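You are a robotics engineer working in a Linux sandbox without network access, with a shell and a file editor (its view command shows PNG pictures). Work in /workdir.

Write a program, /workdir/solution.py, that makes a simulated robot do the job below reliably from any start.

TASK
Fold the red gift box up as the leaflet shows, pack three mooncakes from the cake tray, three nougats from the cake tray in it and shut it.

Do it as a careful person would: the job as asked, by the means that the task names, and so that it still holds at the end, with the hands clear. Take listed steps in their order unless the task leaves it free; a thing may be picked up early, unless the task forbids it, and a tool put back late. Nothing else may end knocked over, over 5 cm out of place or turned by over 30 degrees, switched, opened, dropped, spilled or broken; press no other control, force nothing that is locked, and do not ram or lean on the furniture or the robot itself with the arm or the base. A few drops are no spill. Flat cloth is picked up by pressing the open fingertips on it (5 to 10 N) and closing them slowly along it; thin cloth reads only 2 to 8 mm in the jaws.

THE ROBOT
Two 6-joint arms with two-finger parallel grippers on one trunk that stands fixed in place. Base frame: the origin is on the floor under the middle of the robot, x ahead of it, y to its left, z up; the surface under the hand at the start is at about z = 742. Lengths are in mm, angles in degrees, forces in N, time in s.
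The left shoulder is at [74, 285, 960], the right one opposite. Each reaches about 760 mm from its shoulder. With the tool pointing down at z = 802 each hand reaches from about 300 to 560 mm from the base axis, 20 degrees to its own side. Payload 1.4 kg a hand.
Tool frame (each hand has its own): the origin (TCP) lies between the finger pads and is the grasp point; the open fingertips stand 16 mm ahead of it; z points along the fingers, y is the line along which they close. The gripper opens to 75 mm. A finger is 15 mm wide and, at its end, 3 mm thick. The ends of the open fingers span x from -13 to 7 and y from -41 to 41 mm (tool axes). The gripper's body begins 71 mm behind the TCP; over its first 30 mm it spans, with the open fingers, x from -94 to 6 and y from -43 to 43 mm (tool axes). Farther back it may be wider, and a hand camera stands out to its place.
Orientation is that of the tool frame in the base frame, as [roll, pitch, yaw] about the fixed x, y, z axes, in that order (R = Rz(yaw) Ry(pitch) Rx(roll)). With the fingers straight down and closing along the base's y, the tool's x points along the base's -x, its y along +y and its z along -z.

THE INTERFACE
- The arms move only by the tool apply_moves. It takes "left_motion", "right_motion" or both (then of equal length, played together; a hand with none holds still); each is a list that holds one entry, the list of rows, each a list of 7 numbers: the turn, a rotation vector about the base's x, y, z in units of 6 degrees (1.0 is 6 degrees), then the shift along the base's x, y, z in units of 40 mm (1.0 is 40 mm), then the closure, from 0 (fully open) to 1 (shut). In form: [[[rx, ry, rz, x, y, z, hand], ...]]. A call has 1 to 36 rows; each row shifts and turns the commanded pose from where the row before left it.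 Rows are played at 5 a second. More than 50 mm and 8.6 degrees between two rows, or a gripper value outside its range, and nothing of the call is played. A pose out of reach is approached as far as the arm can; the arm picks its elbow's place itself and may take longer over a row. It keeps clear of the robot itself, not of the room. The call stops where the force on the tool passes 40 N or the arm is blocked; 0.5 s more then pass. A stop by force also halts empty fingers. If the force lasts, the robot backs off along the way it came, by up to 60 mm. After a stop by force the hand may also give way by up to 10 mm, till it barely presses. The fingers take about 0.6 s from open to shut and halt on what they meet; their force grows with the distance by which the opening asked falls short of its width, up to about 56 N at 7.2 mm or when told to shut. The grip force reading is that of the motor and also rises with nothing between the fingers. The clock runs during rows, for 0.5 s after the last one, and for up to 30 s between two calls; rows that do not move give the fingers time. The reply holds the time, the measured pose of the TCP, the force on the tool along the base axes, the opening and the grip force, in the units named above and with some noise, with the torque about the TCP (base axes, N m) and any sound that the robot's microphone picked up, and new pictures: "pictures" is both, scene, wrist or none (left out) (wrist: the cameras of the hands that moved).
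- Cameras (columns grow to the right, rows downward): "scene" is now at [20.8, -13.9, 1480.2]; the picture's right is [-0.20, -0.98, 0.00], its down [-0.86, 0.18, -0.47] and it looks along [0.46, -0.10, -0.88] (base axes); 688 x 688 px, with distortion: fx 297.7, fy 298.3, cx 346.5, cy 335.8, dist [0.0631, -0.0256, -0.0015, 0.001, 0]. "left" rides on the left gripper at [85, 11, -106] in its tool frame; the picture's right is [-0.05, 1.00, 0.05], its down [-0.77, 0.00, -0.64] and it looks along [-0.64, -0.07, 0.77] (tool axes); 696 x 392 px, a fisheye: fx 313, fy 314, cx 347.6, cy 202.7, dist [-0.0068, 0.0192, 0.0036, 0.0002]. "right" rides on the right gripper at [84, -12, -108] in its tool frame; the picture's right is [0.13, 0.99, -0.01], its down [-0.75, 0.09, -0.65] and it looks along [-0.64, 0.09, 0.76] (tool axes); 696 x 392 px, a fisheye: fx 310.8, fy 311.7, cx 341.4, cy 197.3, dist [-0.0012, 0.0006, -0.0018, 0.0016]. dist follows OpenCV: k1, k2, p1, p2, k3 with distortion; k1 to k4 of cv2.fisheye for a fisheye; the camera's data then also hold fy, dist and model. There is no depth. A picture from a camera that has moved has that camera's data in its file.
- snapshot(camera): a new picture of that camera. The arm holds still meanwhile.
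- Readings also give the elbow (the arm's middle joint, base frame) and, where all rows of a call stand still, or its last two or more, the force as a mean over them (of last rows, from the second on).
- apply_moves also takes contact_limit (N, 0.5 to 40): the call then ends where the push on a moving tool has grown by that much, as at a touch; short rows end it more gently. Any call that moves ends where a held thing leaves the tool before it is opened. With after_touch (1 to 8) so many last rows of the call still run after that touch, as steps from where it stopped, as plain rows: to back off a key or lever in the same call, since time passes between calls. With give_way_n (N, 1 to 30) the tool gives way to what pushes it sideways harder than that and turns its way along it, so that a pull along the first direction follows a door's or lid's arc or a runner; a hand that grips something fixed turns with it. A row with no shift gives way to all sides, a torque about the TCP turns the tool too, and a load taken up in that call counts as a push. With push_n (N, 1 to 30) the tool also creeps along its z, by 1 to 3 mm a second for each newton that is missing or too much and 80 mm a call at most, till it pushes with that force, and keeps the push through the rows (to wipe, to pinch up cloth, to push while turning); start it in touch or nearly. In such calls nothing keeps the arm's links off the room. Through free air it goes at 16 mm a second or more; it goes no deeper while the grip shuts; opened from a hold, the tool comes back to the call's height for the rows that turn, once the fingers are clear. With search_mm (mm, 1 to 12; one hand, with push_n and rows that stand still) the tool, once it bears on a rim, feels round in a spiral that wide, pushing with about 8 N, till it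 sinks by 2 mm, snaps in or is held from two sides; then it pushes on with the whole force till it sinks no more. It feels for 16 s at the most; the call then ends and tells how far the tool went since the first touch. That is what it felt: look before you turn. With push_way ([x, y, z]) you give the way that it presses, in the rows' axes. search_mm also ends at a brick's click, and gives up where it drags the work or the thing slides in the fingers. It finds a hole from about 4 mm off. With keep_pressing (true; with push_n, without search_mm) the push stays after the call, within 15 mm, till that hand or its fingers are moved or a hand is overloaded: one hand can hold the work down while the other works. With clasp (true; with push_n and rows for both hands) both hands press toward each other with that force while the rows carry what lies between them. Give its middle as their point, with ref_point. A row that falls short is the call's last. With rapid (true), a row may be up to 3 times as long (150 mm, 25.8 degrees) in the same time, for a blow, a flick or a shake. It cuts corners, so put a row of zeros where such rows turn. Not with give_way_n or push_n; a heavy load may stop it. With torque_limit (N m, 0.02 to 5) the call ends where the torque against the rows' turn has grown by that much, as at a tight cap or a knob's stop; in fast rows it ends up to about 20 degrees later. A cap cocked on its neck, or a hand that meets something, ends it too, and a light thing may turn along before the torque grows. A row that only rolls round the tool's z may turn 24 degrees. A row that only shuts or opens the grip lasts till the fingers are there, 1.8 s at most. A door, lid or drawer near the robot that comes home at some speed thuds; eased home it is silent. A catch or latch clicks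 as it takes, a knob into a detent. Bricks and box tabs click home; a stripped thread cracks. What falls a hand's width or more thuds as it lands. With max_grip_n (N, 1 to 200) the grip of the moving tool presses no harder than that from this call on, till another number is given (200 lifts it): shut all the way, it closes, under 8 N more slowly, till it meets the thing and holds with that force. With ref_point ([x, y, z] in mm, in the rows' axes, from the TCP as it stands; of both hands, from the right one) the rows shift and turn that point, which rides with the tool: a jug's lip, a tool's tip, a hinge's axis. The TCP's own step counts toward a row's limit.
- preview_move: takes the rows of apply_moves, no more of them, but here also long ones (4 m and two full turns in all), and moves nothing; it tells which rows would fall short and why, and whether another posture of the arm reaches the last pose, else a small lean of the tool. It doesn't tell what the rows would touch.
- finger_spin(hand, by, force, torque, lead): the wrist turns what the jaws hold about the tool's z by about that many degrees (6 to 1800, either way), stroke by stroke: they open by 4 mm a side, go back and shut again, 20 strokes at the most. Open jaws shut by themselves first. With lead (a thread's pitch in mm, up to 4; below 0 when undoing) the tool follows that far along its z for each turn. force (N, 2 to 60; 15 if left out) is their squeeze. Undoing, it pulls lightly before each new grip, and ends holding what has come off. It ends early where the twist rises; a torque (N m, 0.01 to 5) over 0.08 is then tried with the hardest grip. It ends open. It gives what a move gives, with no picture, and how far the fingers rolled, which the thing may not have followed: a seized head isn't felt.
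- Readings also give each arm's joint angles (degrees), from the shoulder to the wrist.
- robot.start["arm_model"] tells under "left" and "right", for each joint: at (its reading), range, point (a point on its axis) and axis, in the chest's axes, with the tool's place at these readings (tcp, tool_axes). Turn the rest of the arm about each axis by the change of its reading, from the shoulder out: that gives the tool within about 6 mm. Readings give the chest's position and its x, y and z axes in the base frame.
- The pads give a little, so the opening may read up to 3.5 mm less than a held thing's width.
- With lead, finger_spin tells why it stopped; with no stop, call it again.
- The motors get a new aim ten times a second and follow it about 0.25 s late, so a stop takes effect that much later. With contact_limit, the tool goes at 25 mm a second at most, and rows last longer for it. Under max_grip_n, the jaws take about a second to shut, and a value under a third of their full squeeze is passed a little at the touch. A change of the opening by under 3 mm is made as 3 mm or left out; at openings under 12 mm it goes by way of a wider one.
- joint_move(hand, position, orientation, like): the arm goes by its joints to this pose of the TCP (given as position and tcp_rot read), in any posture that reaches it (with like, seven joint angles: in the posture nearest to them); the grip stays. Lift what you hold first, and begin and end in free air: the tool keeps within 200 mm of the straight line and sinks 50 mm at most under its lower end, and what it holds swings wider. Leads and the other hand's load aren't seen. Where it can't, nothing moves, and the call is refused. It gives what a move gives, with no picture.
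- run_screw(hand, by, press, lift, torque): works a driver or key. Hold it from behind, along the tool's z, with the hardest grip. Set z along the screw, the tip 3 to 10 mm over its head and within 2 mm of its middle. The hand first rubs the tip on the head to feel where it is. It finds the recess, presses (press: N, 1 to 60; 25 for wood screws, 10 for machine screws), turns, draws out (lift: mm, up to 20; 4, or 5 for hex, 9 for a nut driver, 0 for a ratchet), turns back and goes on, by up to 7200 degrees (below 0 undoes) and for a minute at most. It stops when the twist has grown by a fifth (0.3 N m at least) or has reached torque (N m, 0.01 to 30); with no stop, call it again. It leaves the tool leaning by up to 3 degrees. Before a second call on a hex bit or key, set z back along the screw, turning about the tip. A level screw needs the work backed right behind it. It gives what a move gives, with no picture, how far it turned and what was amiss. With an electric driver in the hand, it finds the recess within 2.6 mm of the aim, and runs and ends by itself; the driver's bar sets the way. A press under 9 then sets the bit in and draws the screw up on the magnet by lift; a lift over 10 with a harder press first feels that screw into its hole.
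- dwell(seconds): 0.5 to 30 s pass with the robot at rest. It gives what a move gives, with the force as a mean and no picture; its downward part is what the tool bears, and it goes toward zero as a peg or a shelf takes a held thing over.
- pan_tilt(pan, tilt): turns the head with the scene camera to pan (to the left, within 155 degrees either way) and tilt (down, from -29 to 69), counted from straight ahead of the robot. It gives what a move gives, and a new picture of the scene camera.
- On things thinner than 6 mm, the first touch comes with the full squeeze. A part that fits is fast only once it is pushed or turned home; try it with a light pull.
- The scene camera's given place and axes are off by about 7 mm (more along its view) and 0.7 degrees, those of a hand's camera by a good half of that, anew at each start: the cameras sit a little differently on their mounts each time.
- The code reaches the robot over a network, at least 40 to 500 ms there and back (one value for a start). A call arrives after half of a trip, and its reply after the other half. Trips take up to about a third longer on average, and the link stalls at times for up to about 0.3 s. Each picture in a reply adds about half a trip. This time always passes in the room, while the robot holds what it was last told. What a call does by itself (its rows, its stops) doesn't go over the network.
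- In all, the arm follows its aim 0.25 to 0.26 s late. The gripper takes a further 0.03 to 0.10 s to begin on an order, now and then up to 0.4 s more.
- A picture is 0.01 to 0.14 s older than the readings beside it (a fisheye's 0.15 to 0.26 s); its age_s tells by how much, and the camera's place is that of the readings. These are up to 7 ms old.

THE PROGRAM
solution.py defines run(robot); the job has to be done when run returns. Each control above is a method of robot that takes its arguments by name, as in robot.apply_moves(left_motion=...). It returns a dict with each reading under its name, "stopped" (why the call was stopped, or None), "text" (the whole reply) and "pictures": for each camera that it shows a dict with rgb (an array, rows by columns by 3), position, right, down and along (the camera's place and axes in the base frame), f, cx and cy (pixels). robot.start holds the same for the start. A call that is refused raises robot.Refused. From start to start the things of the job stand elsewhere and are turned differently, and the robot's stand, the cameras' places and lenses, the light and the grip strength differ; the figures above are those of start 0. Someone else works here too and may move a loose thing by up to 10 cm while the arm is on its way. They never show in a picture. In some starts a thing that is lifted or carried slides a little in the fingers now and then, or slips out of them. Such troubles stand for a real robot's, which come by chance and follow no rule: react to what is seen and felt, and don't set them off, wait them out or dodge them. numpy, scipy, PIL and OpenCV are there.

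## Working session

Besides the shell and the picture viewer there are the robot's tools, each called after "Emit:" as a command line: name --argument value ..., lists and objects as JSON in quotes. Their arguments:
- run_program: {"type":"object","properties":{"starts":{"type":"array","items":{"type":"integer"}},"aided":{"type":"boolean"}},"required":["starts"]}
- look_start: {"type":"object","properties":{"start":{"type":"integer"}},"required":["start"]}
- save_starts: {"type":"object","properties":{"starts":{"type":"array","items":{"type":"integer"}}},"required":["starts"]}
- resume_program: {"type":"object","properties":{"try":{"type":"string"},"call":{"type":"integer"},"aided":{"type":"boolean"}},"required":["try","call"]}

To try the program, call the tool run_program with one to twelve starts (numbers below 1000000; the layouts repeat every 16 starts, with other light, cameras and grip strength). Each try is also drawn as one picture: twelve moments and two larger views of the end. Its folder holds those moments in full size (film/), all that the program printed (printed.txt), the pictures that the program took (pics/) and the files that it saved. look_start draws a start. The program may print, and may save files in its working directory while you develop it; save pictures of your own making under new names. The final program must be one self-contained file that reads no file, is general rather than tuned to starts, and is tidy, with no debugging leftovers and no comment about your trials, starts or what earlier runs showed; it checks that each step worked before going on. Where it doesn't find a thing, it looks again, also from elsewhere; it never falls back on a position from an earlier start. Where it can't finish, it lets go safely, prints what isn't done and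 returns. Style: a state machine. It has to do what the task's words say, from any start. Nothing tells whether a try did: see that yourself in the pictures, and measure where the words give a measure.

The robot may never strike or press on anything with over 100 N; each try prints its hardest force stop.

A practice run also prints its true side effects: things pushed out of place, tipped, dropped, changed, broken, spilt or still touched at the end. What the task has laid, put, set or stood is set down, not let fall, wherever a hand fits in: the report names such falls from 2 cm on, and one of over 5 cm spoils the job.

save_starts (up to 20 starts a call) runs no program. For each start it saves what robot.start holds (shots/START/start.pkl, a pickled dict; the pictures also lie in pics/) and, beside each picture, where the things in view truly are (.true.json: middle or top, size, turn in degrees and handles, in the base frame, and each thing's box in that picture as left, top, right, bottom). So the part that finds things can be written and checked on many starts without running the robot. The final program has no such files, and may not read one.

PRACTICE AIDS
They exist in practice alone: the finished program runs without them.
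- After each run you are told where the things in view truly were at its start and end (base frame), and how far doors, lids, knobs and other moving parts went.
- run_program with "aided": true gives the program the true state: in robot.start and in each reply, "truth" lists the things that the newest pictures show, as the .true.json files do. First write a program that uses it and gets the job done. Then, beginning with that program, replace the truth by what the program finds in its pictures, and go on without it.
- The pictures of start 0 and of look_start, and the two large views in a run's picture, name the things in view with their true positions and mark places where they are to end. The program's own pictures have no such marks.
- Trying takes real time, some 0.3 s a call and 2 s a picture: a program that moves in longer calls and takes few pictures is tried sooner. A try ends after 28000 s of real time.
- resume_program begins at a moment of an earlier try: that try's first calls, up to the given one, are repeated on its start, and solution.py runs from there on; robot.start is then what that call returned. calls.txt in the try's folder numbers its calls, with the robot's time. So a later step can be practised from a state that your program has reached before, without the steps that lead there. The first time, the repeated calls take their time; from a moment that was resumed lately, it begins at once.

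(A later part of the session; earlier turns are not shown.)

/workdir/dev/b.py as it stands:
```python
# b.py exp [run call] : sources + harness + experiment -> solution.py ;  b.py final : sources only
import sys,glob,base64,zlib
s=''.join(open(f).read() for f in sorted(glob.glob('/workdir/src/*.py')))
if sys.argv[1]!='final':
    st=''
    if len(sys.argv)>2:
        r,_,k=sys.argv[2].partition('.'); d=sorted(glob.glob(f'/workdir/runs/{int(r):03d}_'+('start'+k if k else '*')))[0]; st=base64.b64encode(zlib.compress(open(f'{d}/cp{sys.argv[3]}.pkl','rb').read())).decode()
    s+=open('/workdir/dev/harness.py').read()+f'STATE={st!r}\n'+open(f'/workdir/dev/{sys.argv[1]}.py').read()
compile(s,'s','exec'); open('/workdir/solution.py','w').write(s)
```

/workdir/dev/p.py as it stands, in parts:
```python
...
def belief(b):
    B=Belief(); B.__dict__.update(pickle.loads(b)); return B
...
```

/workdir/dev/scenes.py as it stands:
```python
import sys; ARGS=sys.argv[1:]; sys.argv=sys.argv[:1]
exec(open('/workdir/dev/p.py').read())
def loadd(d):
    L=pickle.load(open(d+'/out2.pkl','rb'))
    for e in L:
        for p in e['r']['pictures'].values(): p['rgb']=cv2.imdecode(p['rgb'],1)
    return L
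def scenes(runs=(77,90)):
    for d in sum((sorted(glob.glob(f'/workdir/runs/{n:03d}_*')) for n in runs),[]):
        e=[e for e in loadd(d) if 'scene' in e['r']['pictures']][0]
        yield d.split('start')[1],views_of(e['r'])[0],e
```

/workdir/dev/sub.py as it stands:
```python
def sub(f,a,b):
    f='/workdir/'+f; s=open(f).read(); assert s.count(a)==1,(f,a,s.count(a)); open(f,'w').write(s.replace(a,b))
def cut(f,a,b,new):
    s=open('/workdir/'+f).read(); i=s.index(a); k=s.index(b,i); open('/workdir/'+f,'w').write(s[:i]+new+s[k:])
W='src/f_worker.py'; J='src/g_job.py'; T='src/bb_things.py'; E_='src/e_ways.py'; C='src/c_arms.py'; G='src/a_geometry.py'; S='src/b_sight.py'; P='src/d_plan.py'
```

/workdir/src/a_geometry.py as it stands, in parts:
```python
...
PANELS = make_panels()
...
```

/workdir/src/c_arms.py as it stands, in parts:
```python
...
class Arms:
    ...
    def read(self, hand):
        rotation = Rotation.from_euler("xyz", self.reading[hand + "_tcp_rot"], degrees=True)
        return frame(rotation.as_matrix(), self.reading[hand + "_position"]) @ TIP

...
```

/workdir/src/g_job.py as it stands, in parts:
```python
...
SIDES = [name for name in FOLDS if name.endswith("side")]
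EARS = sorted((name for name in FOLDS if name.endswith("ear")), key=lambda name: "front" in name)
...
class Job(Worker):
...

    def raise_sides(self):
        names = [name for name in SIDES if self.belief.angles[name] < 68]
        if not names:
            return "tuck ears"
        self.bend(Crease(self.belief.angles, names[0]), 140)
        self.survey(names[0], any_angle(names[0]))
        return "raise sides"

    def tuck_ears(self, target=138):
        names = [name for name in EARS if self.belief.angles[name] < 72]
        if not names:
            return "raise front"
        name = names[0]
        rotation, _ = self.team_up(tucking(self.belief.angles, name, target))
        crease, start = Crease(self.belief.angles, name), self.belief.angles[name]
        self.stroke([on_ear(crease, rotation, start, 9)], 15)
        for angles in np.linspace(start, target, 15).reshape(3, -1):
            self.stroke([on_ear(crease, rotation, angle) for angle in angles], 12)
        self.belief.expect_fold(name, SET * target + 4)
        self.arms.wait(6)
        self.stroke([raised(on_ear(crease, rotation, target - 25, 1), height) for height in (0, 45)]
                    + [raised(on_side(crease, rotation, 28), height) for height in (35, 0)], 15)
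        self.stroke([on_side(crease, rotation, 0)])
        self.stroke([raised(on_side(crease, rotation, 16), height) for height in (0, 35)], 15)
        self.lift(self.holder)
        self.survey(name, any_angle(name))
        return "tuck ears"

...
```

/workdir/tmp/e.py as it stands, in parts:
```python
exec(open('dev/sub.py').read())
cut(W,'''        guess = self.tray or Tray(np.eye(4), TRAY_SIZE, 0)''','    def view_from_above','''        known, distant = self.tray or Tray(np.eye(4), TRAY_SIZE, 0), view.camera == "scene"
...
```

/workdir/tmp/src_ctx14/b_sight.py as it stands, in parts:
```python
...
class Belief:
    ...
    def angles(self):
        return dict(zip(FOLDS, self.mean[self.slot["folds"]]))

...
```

```bash
cd /workdir && cp -r src tmp/src_ctx16 && cat > tmp/ed.py <<'EOF'
exec(open('dev/sub.py').read())
sub(J,'''    def raise_sides(self):
        names = [name for name in SIDES if self.belief.angles[name] < 68]
''','''    def raise_sides(self):
        """A side that leans out holds its ear too high for the inner wall, so it is bent again while that seems worth it."""
        names = [name for name in SIDES if self.belief.angles[name] < min(77, 82 - 1.5 * self.visits[self.state])]
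''')
sub(J,'''        names = [name for name in EARS if self.belief.angles[name] < 72]
        if not names:
''','''        names = [name for name in EARS if self.belief.angles[name] < 72]
        if self.visits[self.state] < 8:
            names += [name for name in EARS[2:] if self.belief.angles[PANELS[name].parent] < 74]
        if not names:
''')
EOF
python tmp/ed.py; grep -n "Panel = \|parent" src/a_geometry.py | head -5; cat src/a_geometry.py
```

```text
213:Panel = namedtuple("Panel", "parent corners hinge outward")
235:    for name, (parent, outline) in outlines.items():
239:        panels[name] = Panel(parent, corners, hinge, normal * np.sign(normal @ (corners[2] - hinge)))
251:        parent, _, hinge, outward = PANELS[name]
252:        poses[name] = poses[parent] @ about(hinge, np.cross(outward, Z), angles[name])
"""Fold a flat gift box as its leaflet shows, pack the cakes in it and shut it.

Lengths are in mm, angles in degrees and forces in N. Poses are 4 x 4 matrices;
the pose of a hand is that of the point midway between its fingertips.
Most of the geometry also takes stacks of poses, points or angles.
"""
import re
from collections import Counter, namedtuple
from contextlib import suppress
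from functools import partial, reduce
from itertools import combinations, product

import cv2
import numpy as np
from scipy.optimize import least_squares
from scipy.spatial.distance import cdist
from scipy.spatial.transform import Rotation


class Trouble(Exception):
    """A step did not go as planned."""


# ---------------------------------------------------------------- geometry

X, Y, Z = np.eye(3)
NOTHING = np.zeros((0, 4))


def dot(vectors, others):
    return (vectors * others).sum(-1)


def length(vectors):
    return np.linalg.norm(vectors, axis=-1)


def scaled(factors, vectors):
    return np.asarray(factors, float)[..., None] * vectors


def unit(vectors):
    return scaled(1 / np.maximum(length(vectors), 1e-9), vectors)


def heading(degrees):
    return scaled(np.cos(np.radians(degrees)), X) + scaled(np.sin(np.radians(degrees)), Y)


def bearing(vectors):
    return np.degrees(np.arctan2(vectors[..., 1], vectors[..., 0]))


def wrapped(degrees, period=360):
    return (degrees + period / 2) % period - period / 2


def turn(axis, degrees):
    vectors = scaled(degrees, axis)
    return Rotation.from_rotvec(vectors.reshape(-1, 3), degrees=True).as_matrix().reshape(*vectors.shape, 3)


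def frame(rotation=np.eye(3), origin=(0, 0, 0)):
    pose = np.tile(np.eye(4), (*np.broadcast_shapes(rotation.shape[:-2], np.shape(origin)[:-1]), 1, 1))
    pose[..., :3, :3], pose[..., :3, 3] = rotation, origin
    return pose


def about(point, axis, degrees):
    return frame(turn(axis, degrees), point) @ frame(origin=-point)


def shifted(pose, shift):
    return frame(origin=shift) @ pose


def apply(pose, points):
    origin = pose[..., None, :3, 3] if np.ndim(points) > 1 else pose[..., :3, 3]
    return np.asarray(points, float) @ np.swapaxes(pose[..., :3, :3], -1, -2) + origin


def between(start, end):
    """The turn (a rotation vector) and the shift from one pose to another."""
    rotation = Rotation.from_matrix(end[:3, :3] @ start[:3, :3].T)
    return rotation.as_rotvec(degrees=True), end[:3, 3] - start[:3, 3]


def blend(start, end, shares):
    """The poses at these shares of the way from one pose to another."""
    spin, shift = between(start, end)
    return frame(turn(spin, shares) @ start[:3, :3], start[:3, 3] + scaled(shares, shift))


def balls_at(points, radius):
    return np.concatenate([points, np.broadcast_to(radius, points.shape[:-1])[..., None]], -1)


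def gap(balls, others):
    """The room between two sets of balls (x, y, z, radius)."""
    distances = cdist(balls[..., :3].reshape(-1, 3), others[:, :3]) - others[:, 3]
    return (distances.min(1, initial=999).reshape(balls.shape[:-1]) - balls[..., 3]).min(-1)


def climb(score, start, spread, count=400, rounds=9):
    """The numbers near `start` that score best, and their score: the best of each round seed the next."""
    random, spread = np.random.default_rng(0), np.asarray(spread, float)
    trials = start + spread * random.uniform(-1, 1, (3 * count, len(start)))
    for number in range(rounds):
        scores = score(trials)
        best = trials[np.argsort(-scores)[:count // 16]]
        steps = spread * 0.25 * 0.65 ** number * random.normal(size=(count, len(start)))
        trials = np.r_[best, np.clip(random.choice(best, count) + steps, start - spread, start + spread)]
    return best[0], scores.max()


# ---------------------------------------------------------------- the arms

HANDS = {"left": 1, "right": -1}
FOOT = {hand: np.array([60.0, 300 * side, 960]) for hand, side in HANDS.items()}
DECK_FRONT, DECK_TOP = 150, 895
TIP = frame(origin=(2, 0, 16))
OPEN = 75.0
JOINT_RANGE = np.array([[-148, 173], [-88, 118], [14, 175], [-88, 88], [2, 178], [-118, 118]])
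JOINT_STIFFNESS = np.array([310, 310, 310, 9.4, 9.4, 9.4]) * 1000 * np.pi / 180  # N mm per degree


def other(hand):
    return "right" if hand == "left" else "left"


def attitude(yaw, pitch=0, roll=0):
    """Fingers down with the camera trailing behind `yaw`; pitch points them ahead, roll to the left."""
    return turn(Z, yaw) @ turn(Y, -pitch) @ turn(X, roll) @ np.diag([-1.0, 1, -1])


def azimuth(hand, point):
    return bearing(point - FOOT[hand])


def hand_balls(pose, opening):
    """Balls that cover the fingers from their tips on (8), then the hand and its camera (8)."""
    jaw = np.array([(0, 2, -8), (-10, 2, -28), (-22, 6, -56), (-66, 8, -74), (-12, 0, -95), (-76, 0, -95)])
    jaw = jaw + scaled(np.maximum(np.asarray(opening)[..., None] / 2, [0, 0, 0, 0, 40, 40]), Y)
    jaws = apply(pose, np.repeat(jaw, 2, -2) * np.tile([(1, 1, 1), (1, -1, 1)], (6, 1)))
    body = apply(pose, [(-46, 0, -120), (-46, 0, -150), (25, 0, -135), (85, 0, -128)])
    return balls_at(np.concatenate([jaws, body], -2), [*np.repeat([8, 14, 22, 22, 24, 24], 2), 33, 33, 16, 26])


class Posture:
    """The joints of an arm that put its fingertips at a pose."""

    def __init__(self, hand, pose):
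        side, foot, back, fingers = HANDS[hand], FOOT[hand], pose[..., :3, 0], pose[..., :3, 2]
        wrist = apply(pose, (-46, 0, -182.5))
        aim = azimuth(hand, wrist)
        out, across = heading(aim), heading(aim + 90)
        link = unit(fingers - scaled(dot(fingers, across), across))
        shoulder, knuckle = foot + 20 * out, wrist - 74 * link
        span = knuckle - shoulder
        stretch = (dot(span, span) - 264 ** 2 - 252.2 ** 2) / (2 * 264 * 252.2)
        bend = np.arccos(np.clip(stretch, -1, 1))
        lift = np.arctan2(dot(span, out), span @ Z) - np.arctan2(252.2 * np.sin(bend), 264 + 252.2 * np.cos(bend))
        elbow = shoulder + 264 * (scaled(np.sin(lift), out) + scaled(np.cos(lift), Z))
        slope = np.arctan2(dot(link, out), link @ Z) % (2 * np.pi)
        swing = np.cross(across, link)
        spin = np.arctan2(dot(np.cross(swing, back), fingers), dot(swing, back))
        lift, bend, slope, lean, spin = np.degrees([lift, bend, slope, np.arcsin(dot(fingers, across)), spin])
        self.angles = np.stack([-side * aim, lift, bend + 13.8, slope - lift - bend - 13.8,
                                90 + side * lean, -side * spin], -1)
        self.margin = np.minimum(self.angles - JOINT_RANGE[:, 0], JOINT_RANGE[:, 1] - self.angles).min(-1)
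        self.pose = pose
        self.points = np.array([foot + 0 * wrist, shoulder, elbow, knuckle, wrist, wrist])
        self.axes = np.array([Z + 0 * wrist, across, across, across, swing, fingers])

    def displacement(self, offsets):
        """The motion of the hand when each joint turns by its offset."""
        return reduce(np.matmul, about(self.points, self.axes, offsets))

    def torques(self, point, force):
        return dot(np.cross(point - self.points, force), self.axes)

    def led(self, force):
        """The pose to ask of the soft joints so that the fingertips push with a force."""
        return self.displacement((self.torques(self.pose[..., :3, 3], force).T / JOINT_STIFFNESS).T) @ self.pose

    def weight(self):
        """The torque of the arm's own weight on each joint, in N m."""
        hand = self.torques(apply(self.pose, (-35, 0, -110)), -10 * Z)
        wrist = self.torques(self.points[3], -10 * Z) * [1, 1, 1, 0, 0, 0]
        elbow = self.torques(self.points[2], -12 * Z) * [1, 1, 0, 0, 0, 0]
        return (hand + wrist + elbow) / 1000

    def balls(self, opening):
        """Balls that cover the hand, the wrist, the forearm and the upper arm."""
        shoulder, elbow, knuckle, wrist = self.points[1:5]
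        arm = np.stack([wrist - 66 * self.axes[4], wrist, (wrist + knuckle) / 2,
                        *np.linspace(knuckle, elbow + 40 * Z, 7), *np.linspace(elbow, shoulder, 7)[:5]], -2)
        radii = [41, 40, 46, 52, 42, 40, 44, 57, 66, 62] + [55] * 5
        return np.concatenate([hand_balls(self.pose, opening), balls_at(arm, radii)], -2)


def deck_gap(balls):
    """The room between an arm and the deck on which the arms stand."""
    beyond = np.maximum(balls[..., [0, 2]] - (DECK_FRONT, DECK_TOP), 0)
    return (length(beyond) - balls[..., 3]).min(-1)


# ---------------------------------------------------------------- the box

# The flat blank in the box frame: the origin is in the middle of the floor, x points to the
# right side and y to the lid. The first two corners of an outline are the ends of its crease.
CARD = 3.0
Panel = namedtuple("Panel", "parent corners hinge outward")


def make_panels():
    outlines = {
        "floor": (None, [(-101.5, -86.5), (101.5, -86.5), (101.5, 86.7), (-101.5, 86.7)]),
        "front wall": ("floor", [(-103, -86.5), (103, -86.5), (103, -139.6), (-103, -139.6)]),
        "wall top": ("front wall", [(-100, -139.6), (100, -139.6), (100, -146.4), (-100, -146.4)]),
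        "inner wall": ("wall top", [(-99, -146.4), (99, -146.4), (96.5, -196), (-96.5, -196)]),
        "back wall": ("floor", [(-103, 86.7), (103, 86.7), (103, 140), (-103, 140)]),
        "lid": ("back wall", [(-97, 140), (97, 140), (97, 303), (-97, 303)]),
        "lid flap": ("lid", [(-90, 303), (90, 303), (80, 347), (-80, 347)]),
    }
    ear = np.array([(104, 83.3), (152.5, 83.3), (152.5, 122.5), (142.5, 142.5), (104, 142.5)])
    wall = np.array([(101.5, -84), (101.5, 84), (154.5, 84), (154.5, -84)])
    wing = np.array([(97, 295.5), (97, 146.5), (112, 155), (126, 171), (141, 196), (141, 279)])
    for side, sign in (("left", -1), ("right", 1)):
        outlines[side + " side"] = ("floor", wall * (sign, 1))
        outlines[side + " front ear"] = (side + " side", ear * (sign, -1))
        outlines[side + " back ear"] = (side + " side", ear * (sign, 1))
        outlines[side + " lid wing"] = ("lid", wing * (sign, 1))
    panels = {}
    for name, (parent, outline) in outlines.items():
        corners = np.c_[outline, np.zeros(len(outline))]
        hinge = corners[:2].mean(0)
        normal = unit(np.cross(corners[1] - corners[0], Z))
        panels[name] = Panel(parent, corners, hinge, normal * np.sign(normal @ (corners[2] - hinge)))
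    return panels


PANELS = make_panels()
FOLDS = list(PANELS)[1:]


def panel_poses(box, angles):
    """For each panel, the pose that takes the flat blank to where that panel is."""
    poses = {"floor": box}
    for name in FOLDS:
        parent, _, hinge, outward = PANELS[name]
        poses[name] = poses[parent] @ about(hinge, np.cross(outward, Z), angles[name])
    return poses


def carried_by(fold, name):
    return name is not None and (name == fold or carried_by(fold, PANELS[name].parent))


def borders(corners):
    """The start, the end and the outward normal of each border of a convex outline."""
    ends = np.roll(corners, -1, 0)
    normals = unit(np.cross(ends - corners, Z))
    return corners, ends, normals * np.sign(normals[0] @ (corners[0] - corners.mean(0)))


def make_marks():
    """Points along all borders: their panel, place and outward normal, and whether the card is cut there."""
    marks = []
    for index, (name, panel) in enumerate(PANELS.items()):
        creases = [other.hinge for key, other in PANELS.items() if name in (key, other.parent)]
        for start, end, normal in zip(*borders(panel.corners)):
            cut = all(abs((hinge - start) @ normal) > 1 for hinge in creases)
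            for share in np.linspace(0, 1, int(length(end - start) / 5) + 2)[1:-1]:
                marks.append((index, start + share * (end - start), normal, cut))
    return [np.array(column) for column in zip(*marks)]


MARK_PANEL, MARK_PLACE, MARK_NORMAL, MARK_CUT = make_marks()
BORDERS = [borders(panel.corners) for panel in PANELS.values()]
CARRIES = np.array([[carried_by(fold, name) for fold in FOLDS] for name in PANELS])


def make_patches():
    """For each panel, points all over it."""
    rims = [MARK_PLACE[MARK_PANEL == index] for index in range(len(PANELS))]
    return [np.concatenate([rim.mean(0) + share * (rim[::step] - rim.mean(0)) for share, step in ((1, 3), (0.65, 9), (0.3, 20))])
            for rim in rims]


PATCHES = make_patches()


def card_balls(poses):
    return balls_at(np.concatenate(list(map(apply, poses.values(), PATCHES))), CARD)


def standing(angles):
    """Small balls, in the box frame, all over those panels that stand up from the table."""
    balls = card_balls(panel_poses(np.eye(4), angles))
    return balls[balls[:, 2] > 10]


class Crease:
    """A crease in the box frame, with the ways in which its panel points and moves at each angle."""

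    AJAR = 48  # bent this far, it no longer springs back flat
    LEVER = 36  # held nearer to its far edge than this, the card tips up instead of bending

    def __init__(self, angles, name):
        panel = PANELS[name]
        pose = panel_poses(np.eye(4), angles)[panel.parent]
        self.name, self.middle = name, apply(pose, panel.hinge)
        self.flat, self.normal = pose[:3, :3] @ panel.outward, pose[:3, 2]
        self.axis = np.cross(self.flat, self.normal)
        self.span = length(panel.corners[1] - panel.corners[0])
        depths = (panel.corners - panel.hinge) @ panel.outward
        self.depth = depths.max()
        self.thrust = 3.8 * self.span / self.depth  # on the cut edge, for friction to lift it
        rim = (apply(pose, panel.corners[depths > self.depth - 1]) - self.middle) @ self.axis
        self.places = np.linspace(rim.min() + 18, rim.max() - 18, 5)  # along the cut edge opposite

    def radial(self, angle):
        return turn(self.axis, angle) @ self.flat

    def onward(self, angle):
        return self.radial(angle + 90)

    def edge(self, angle):
        return self.middle + self.depth * self.radial(angle)

    def push(self, angle, radius):
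        """The force that bends the crease this far."""
        return self.onward(angle) * 0.014 * self.span * (11 + angle - 0.6 * max(angle - 35, 0)) / radius

    def state(self, angle):
        return {self.name: angle}


def front(wall, knee):
    """The creases of the front; the two on either side of the wall top make its knee."""
    top = max(0.55 * min(knee, 60), knee - 120)
    return {"front wall": wall, "wall top": top, "inner wall": knee - top}


class Front(Crease):
    """The three creases of the front as one: its angle is their sum, shared as they yield to a push at the edge."""

    AJAR, LEVER = 68, 0

    def __init__(self, angles):
        super().__init__(angles, "front wall")
        self.depth, self.thrust, self.places = 49.6, 11, (-22, 0, 22)  # between the tabs

    @staticmethod
    def wall(angle):
        return np.interp(angle, (0, 38, 56, 78, 140, 152), (0, 2, 12, 30, 90, 92))

    def edge(self, angle, wall=None):
        wall = self.wall(angle) if wall is None else wall
        return self.middle + (53.1, 6.8, self.depth) @ self.radial(np.linspace(wall, angle, 3))

    def push(self, angle, radius):
        return self.onward(angle) * min(30 + 2 * angle, 110) / radius

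    def state(self, angle):
        return front(self.wall(angle), angle - self.wall(angle))
```

```bash
cd /workdir && python dev/b.py full && (python dev/fake.py 17 | tail -3 & python dev/fake.py 24 | tail -3; wait); python dev/pk.py 103 59 72 81 88 92 93 94 97 99 104 109 2>&1 | cut -c1-220 | tail -24
```

```text
17 cpu 83 |fb|ft|ct|rs slide (360,30,19)|rs slide (420,0,19)|te|te|te|te|rf slide (380,-60,19)|rf slide (380,-60,-15)|cl slide (420,60,15)|cl|cl slide (400,30,-15)|rb|fc......|sl|cb|cb|rt|rt|cl END done|e
24 cpu 118 |fb|ft|ct slide (380,60,5)|rs|rs|te|te|te|te|rf|rf slide (440,-30,15)|cl|cl|cl slide (380,30,0)|rb|fc......|sl|cb|cb|rt|rt|cl END done|e
59 m0(-5,1)0.84 m1(-1,3)0.66 n0(-5,-1)0.73[0.01] m2(5,5)0.48[-0.35] n1(2,0)0.75 n2(4,4)0.49
72 n0(-5,1)0.69 m0(-2,0)0.85[-0.41] n1(1,0)0.64[-0.47] m1(-0,1)0.65[-0.44] m2(-5,1)0.54[-0.45] n2(-4,-1)0.49
81 m0(1,3)0.72 n0(-3,2)0.75[-0.37] n1(4,1)0.68[-0.50] m1(5,2)0.72[-0.09] m2(-0,-2)0.42[-0.46] n2(-5,4)0.40
88 m0(2,2)0.72 n0(-0,2)0.73[-0.07] m1(4,0)0.50[-0.49] m2(-2,1)0.45[-0.37] n1(3,4)0.56 n2(6,-1)0.48
92 m0(4,1)0.70 n0(-4,-0)0.67[-0.35] n1(-2,-2)0.48[-0.51] m1(5,-2)0.59[0.02] m2(-6,0)0.53[-0.46] n2(-1,1)0.41
93 m0(0,1)0.74 n0(-1,-1)0.71[-0.62] n1(-4,-1)0.58[-0.55] n2(5,-1)0.63[-0.46] m1(3,0)0.72 m2(0,0)0.40
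94 m0(1,-3)0.83 m1(-1,-1)0.59 n0(-2,-2)0.74[0.01] n1(0,-0)0.77[-0.52] n2(-6,-5)0.42[-0.37] m2(2,-1)0.45
97 m0(-0,0)0.79 n0(-4,2)0.75[-0.48] n1(3,-2)0.73[-0.48] m1(2,1)0.78[-0.50] m2(-5,1)0.45[-0.41] n2(5,0)0.46
99 m0(-4,-0)0.79 m1(3,0)0.54 m2(-2,0)0.43 n0(-2,0)0.81 n1(2,1)0.61 n2(-5,2)0.43
104 m0(1,0)0.83 n0(-1,1)0.71[-0.57] n1(2,0)0.58[-0.53] m1(1,-1)0.63[-0.44] m2(-6,-1)0.52[-0.48] n2(2,3)0.51
109 m0(2,1)0.76 n0(-5,-0)0.71[-0.28] n1(0,-0)0.51[-0.55] n2(6,-0)0.60[-0.46] m1(-1,1)0.78 m2(-2,1)0.45
```

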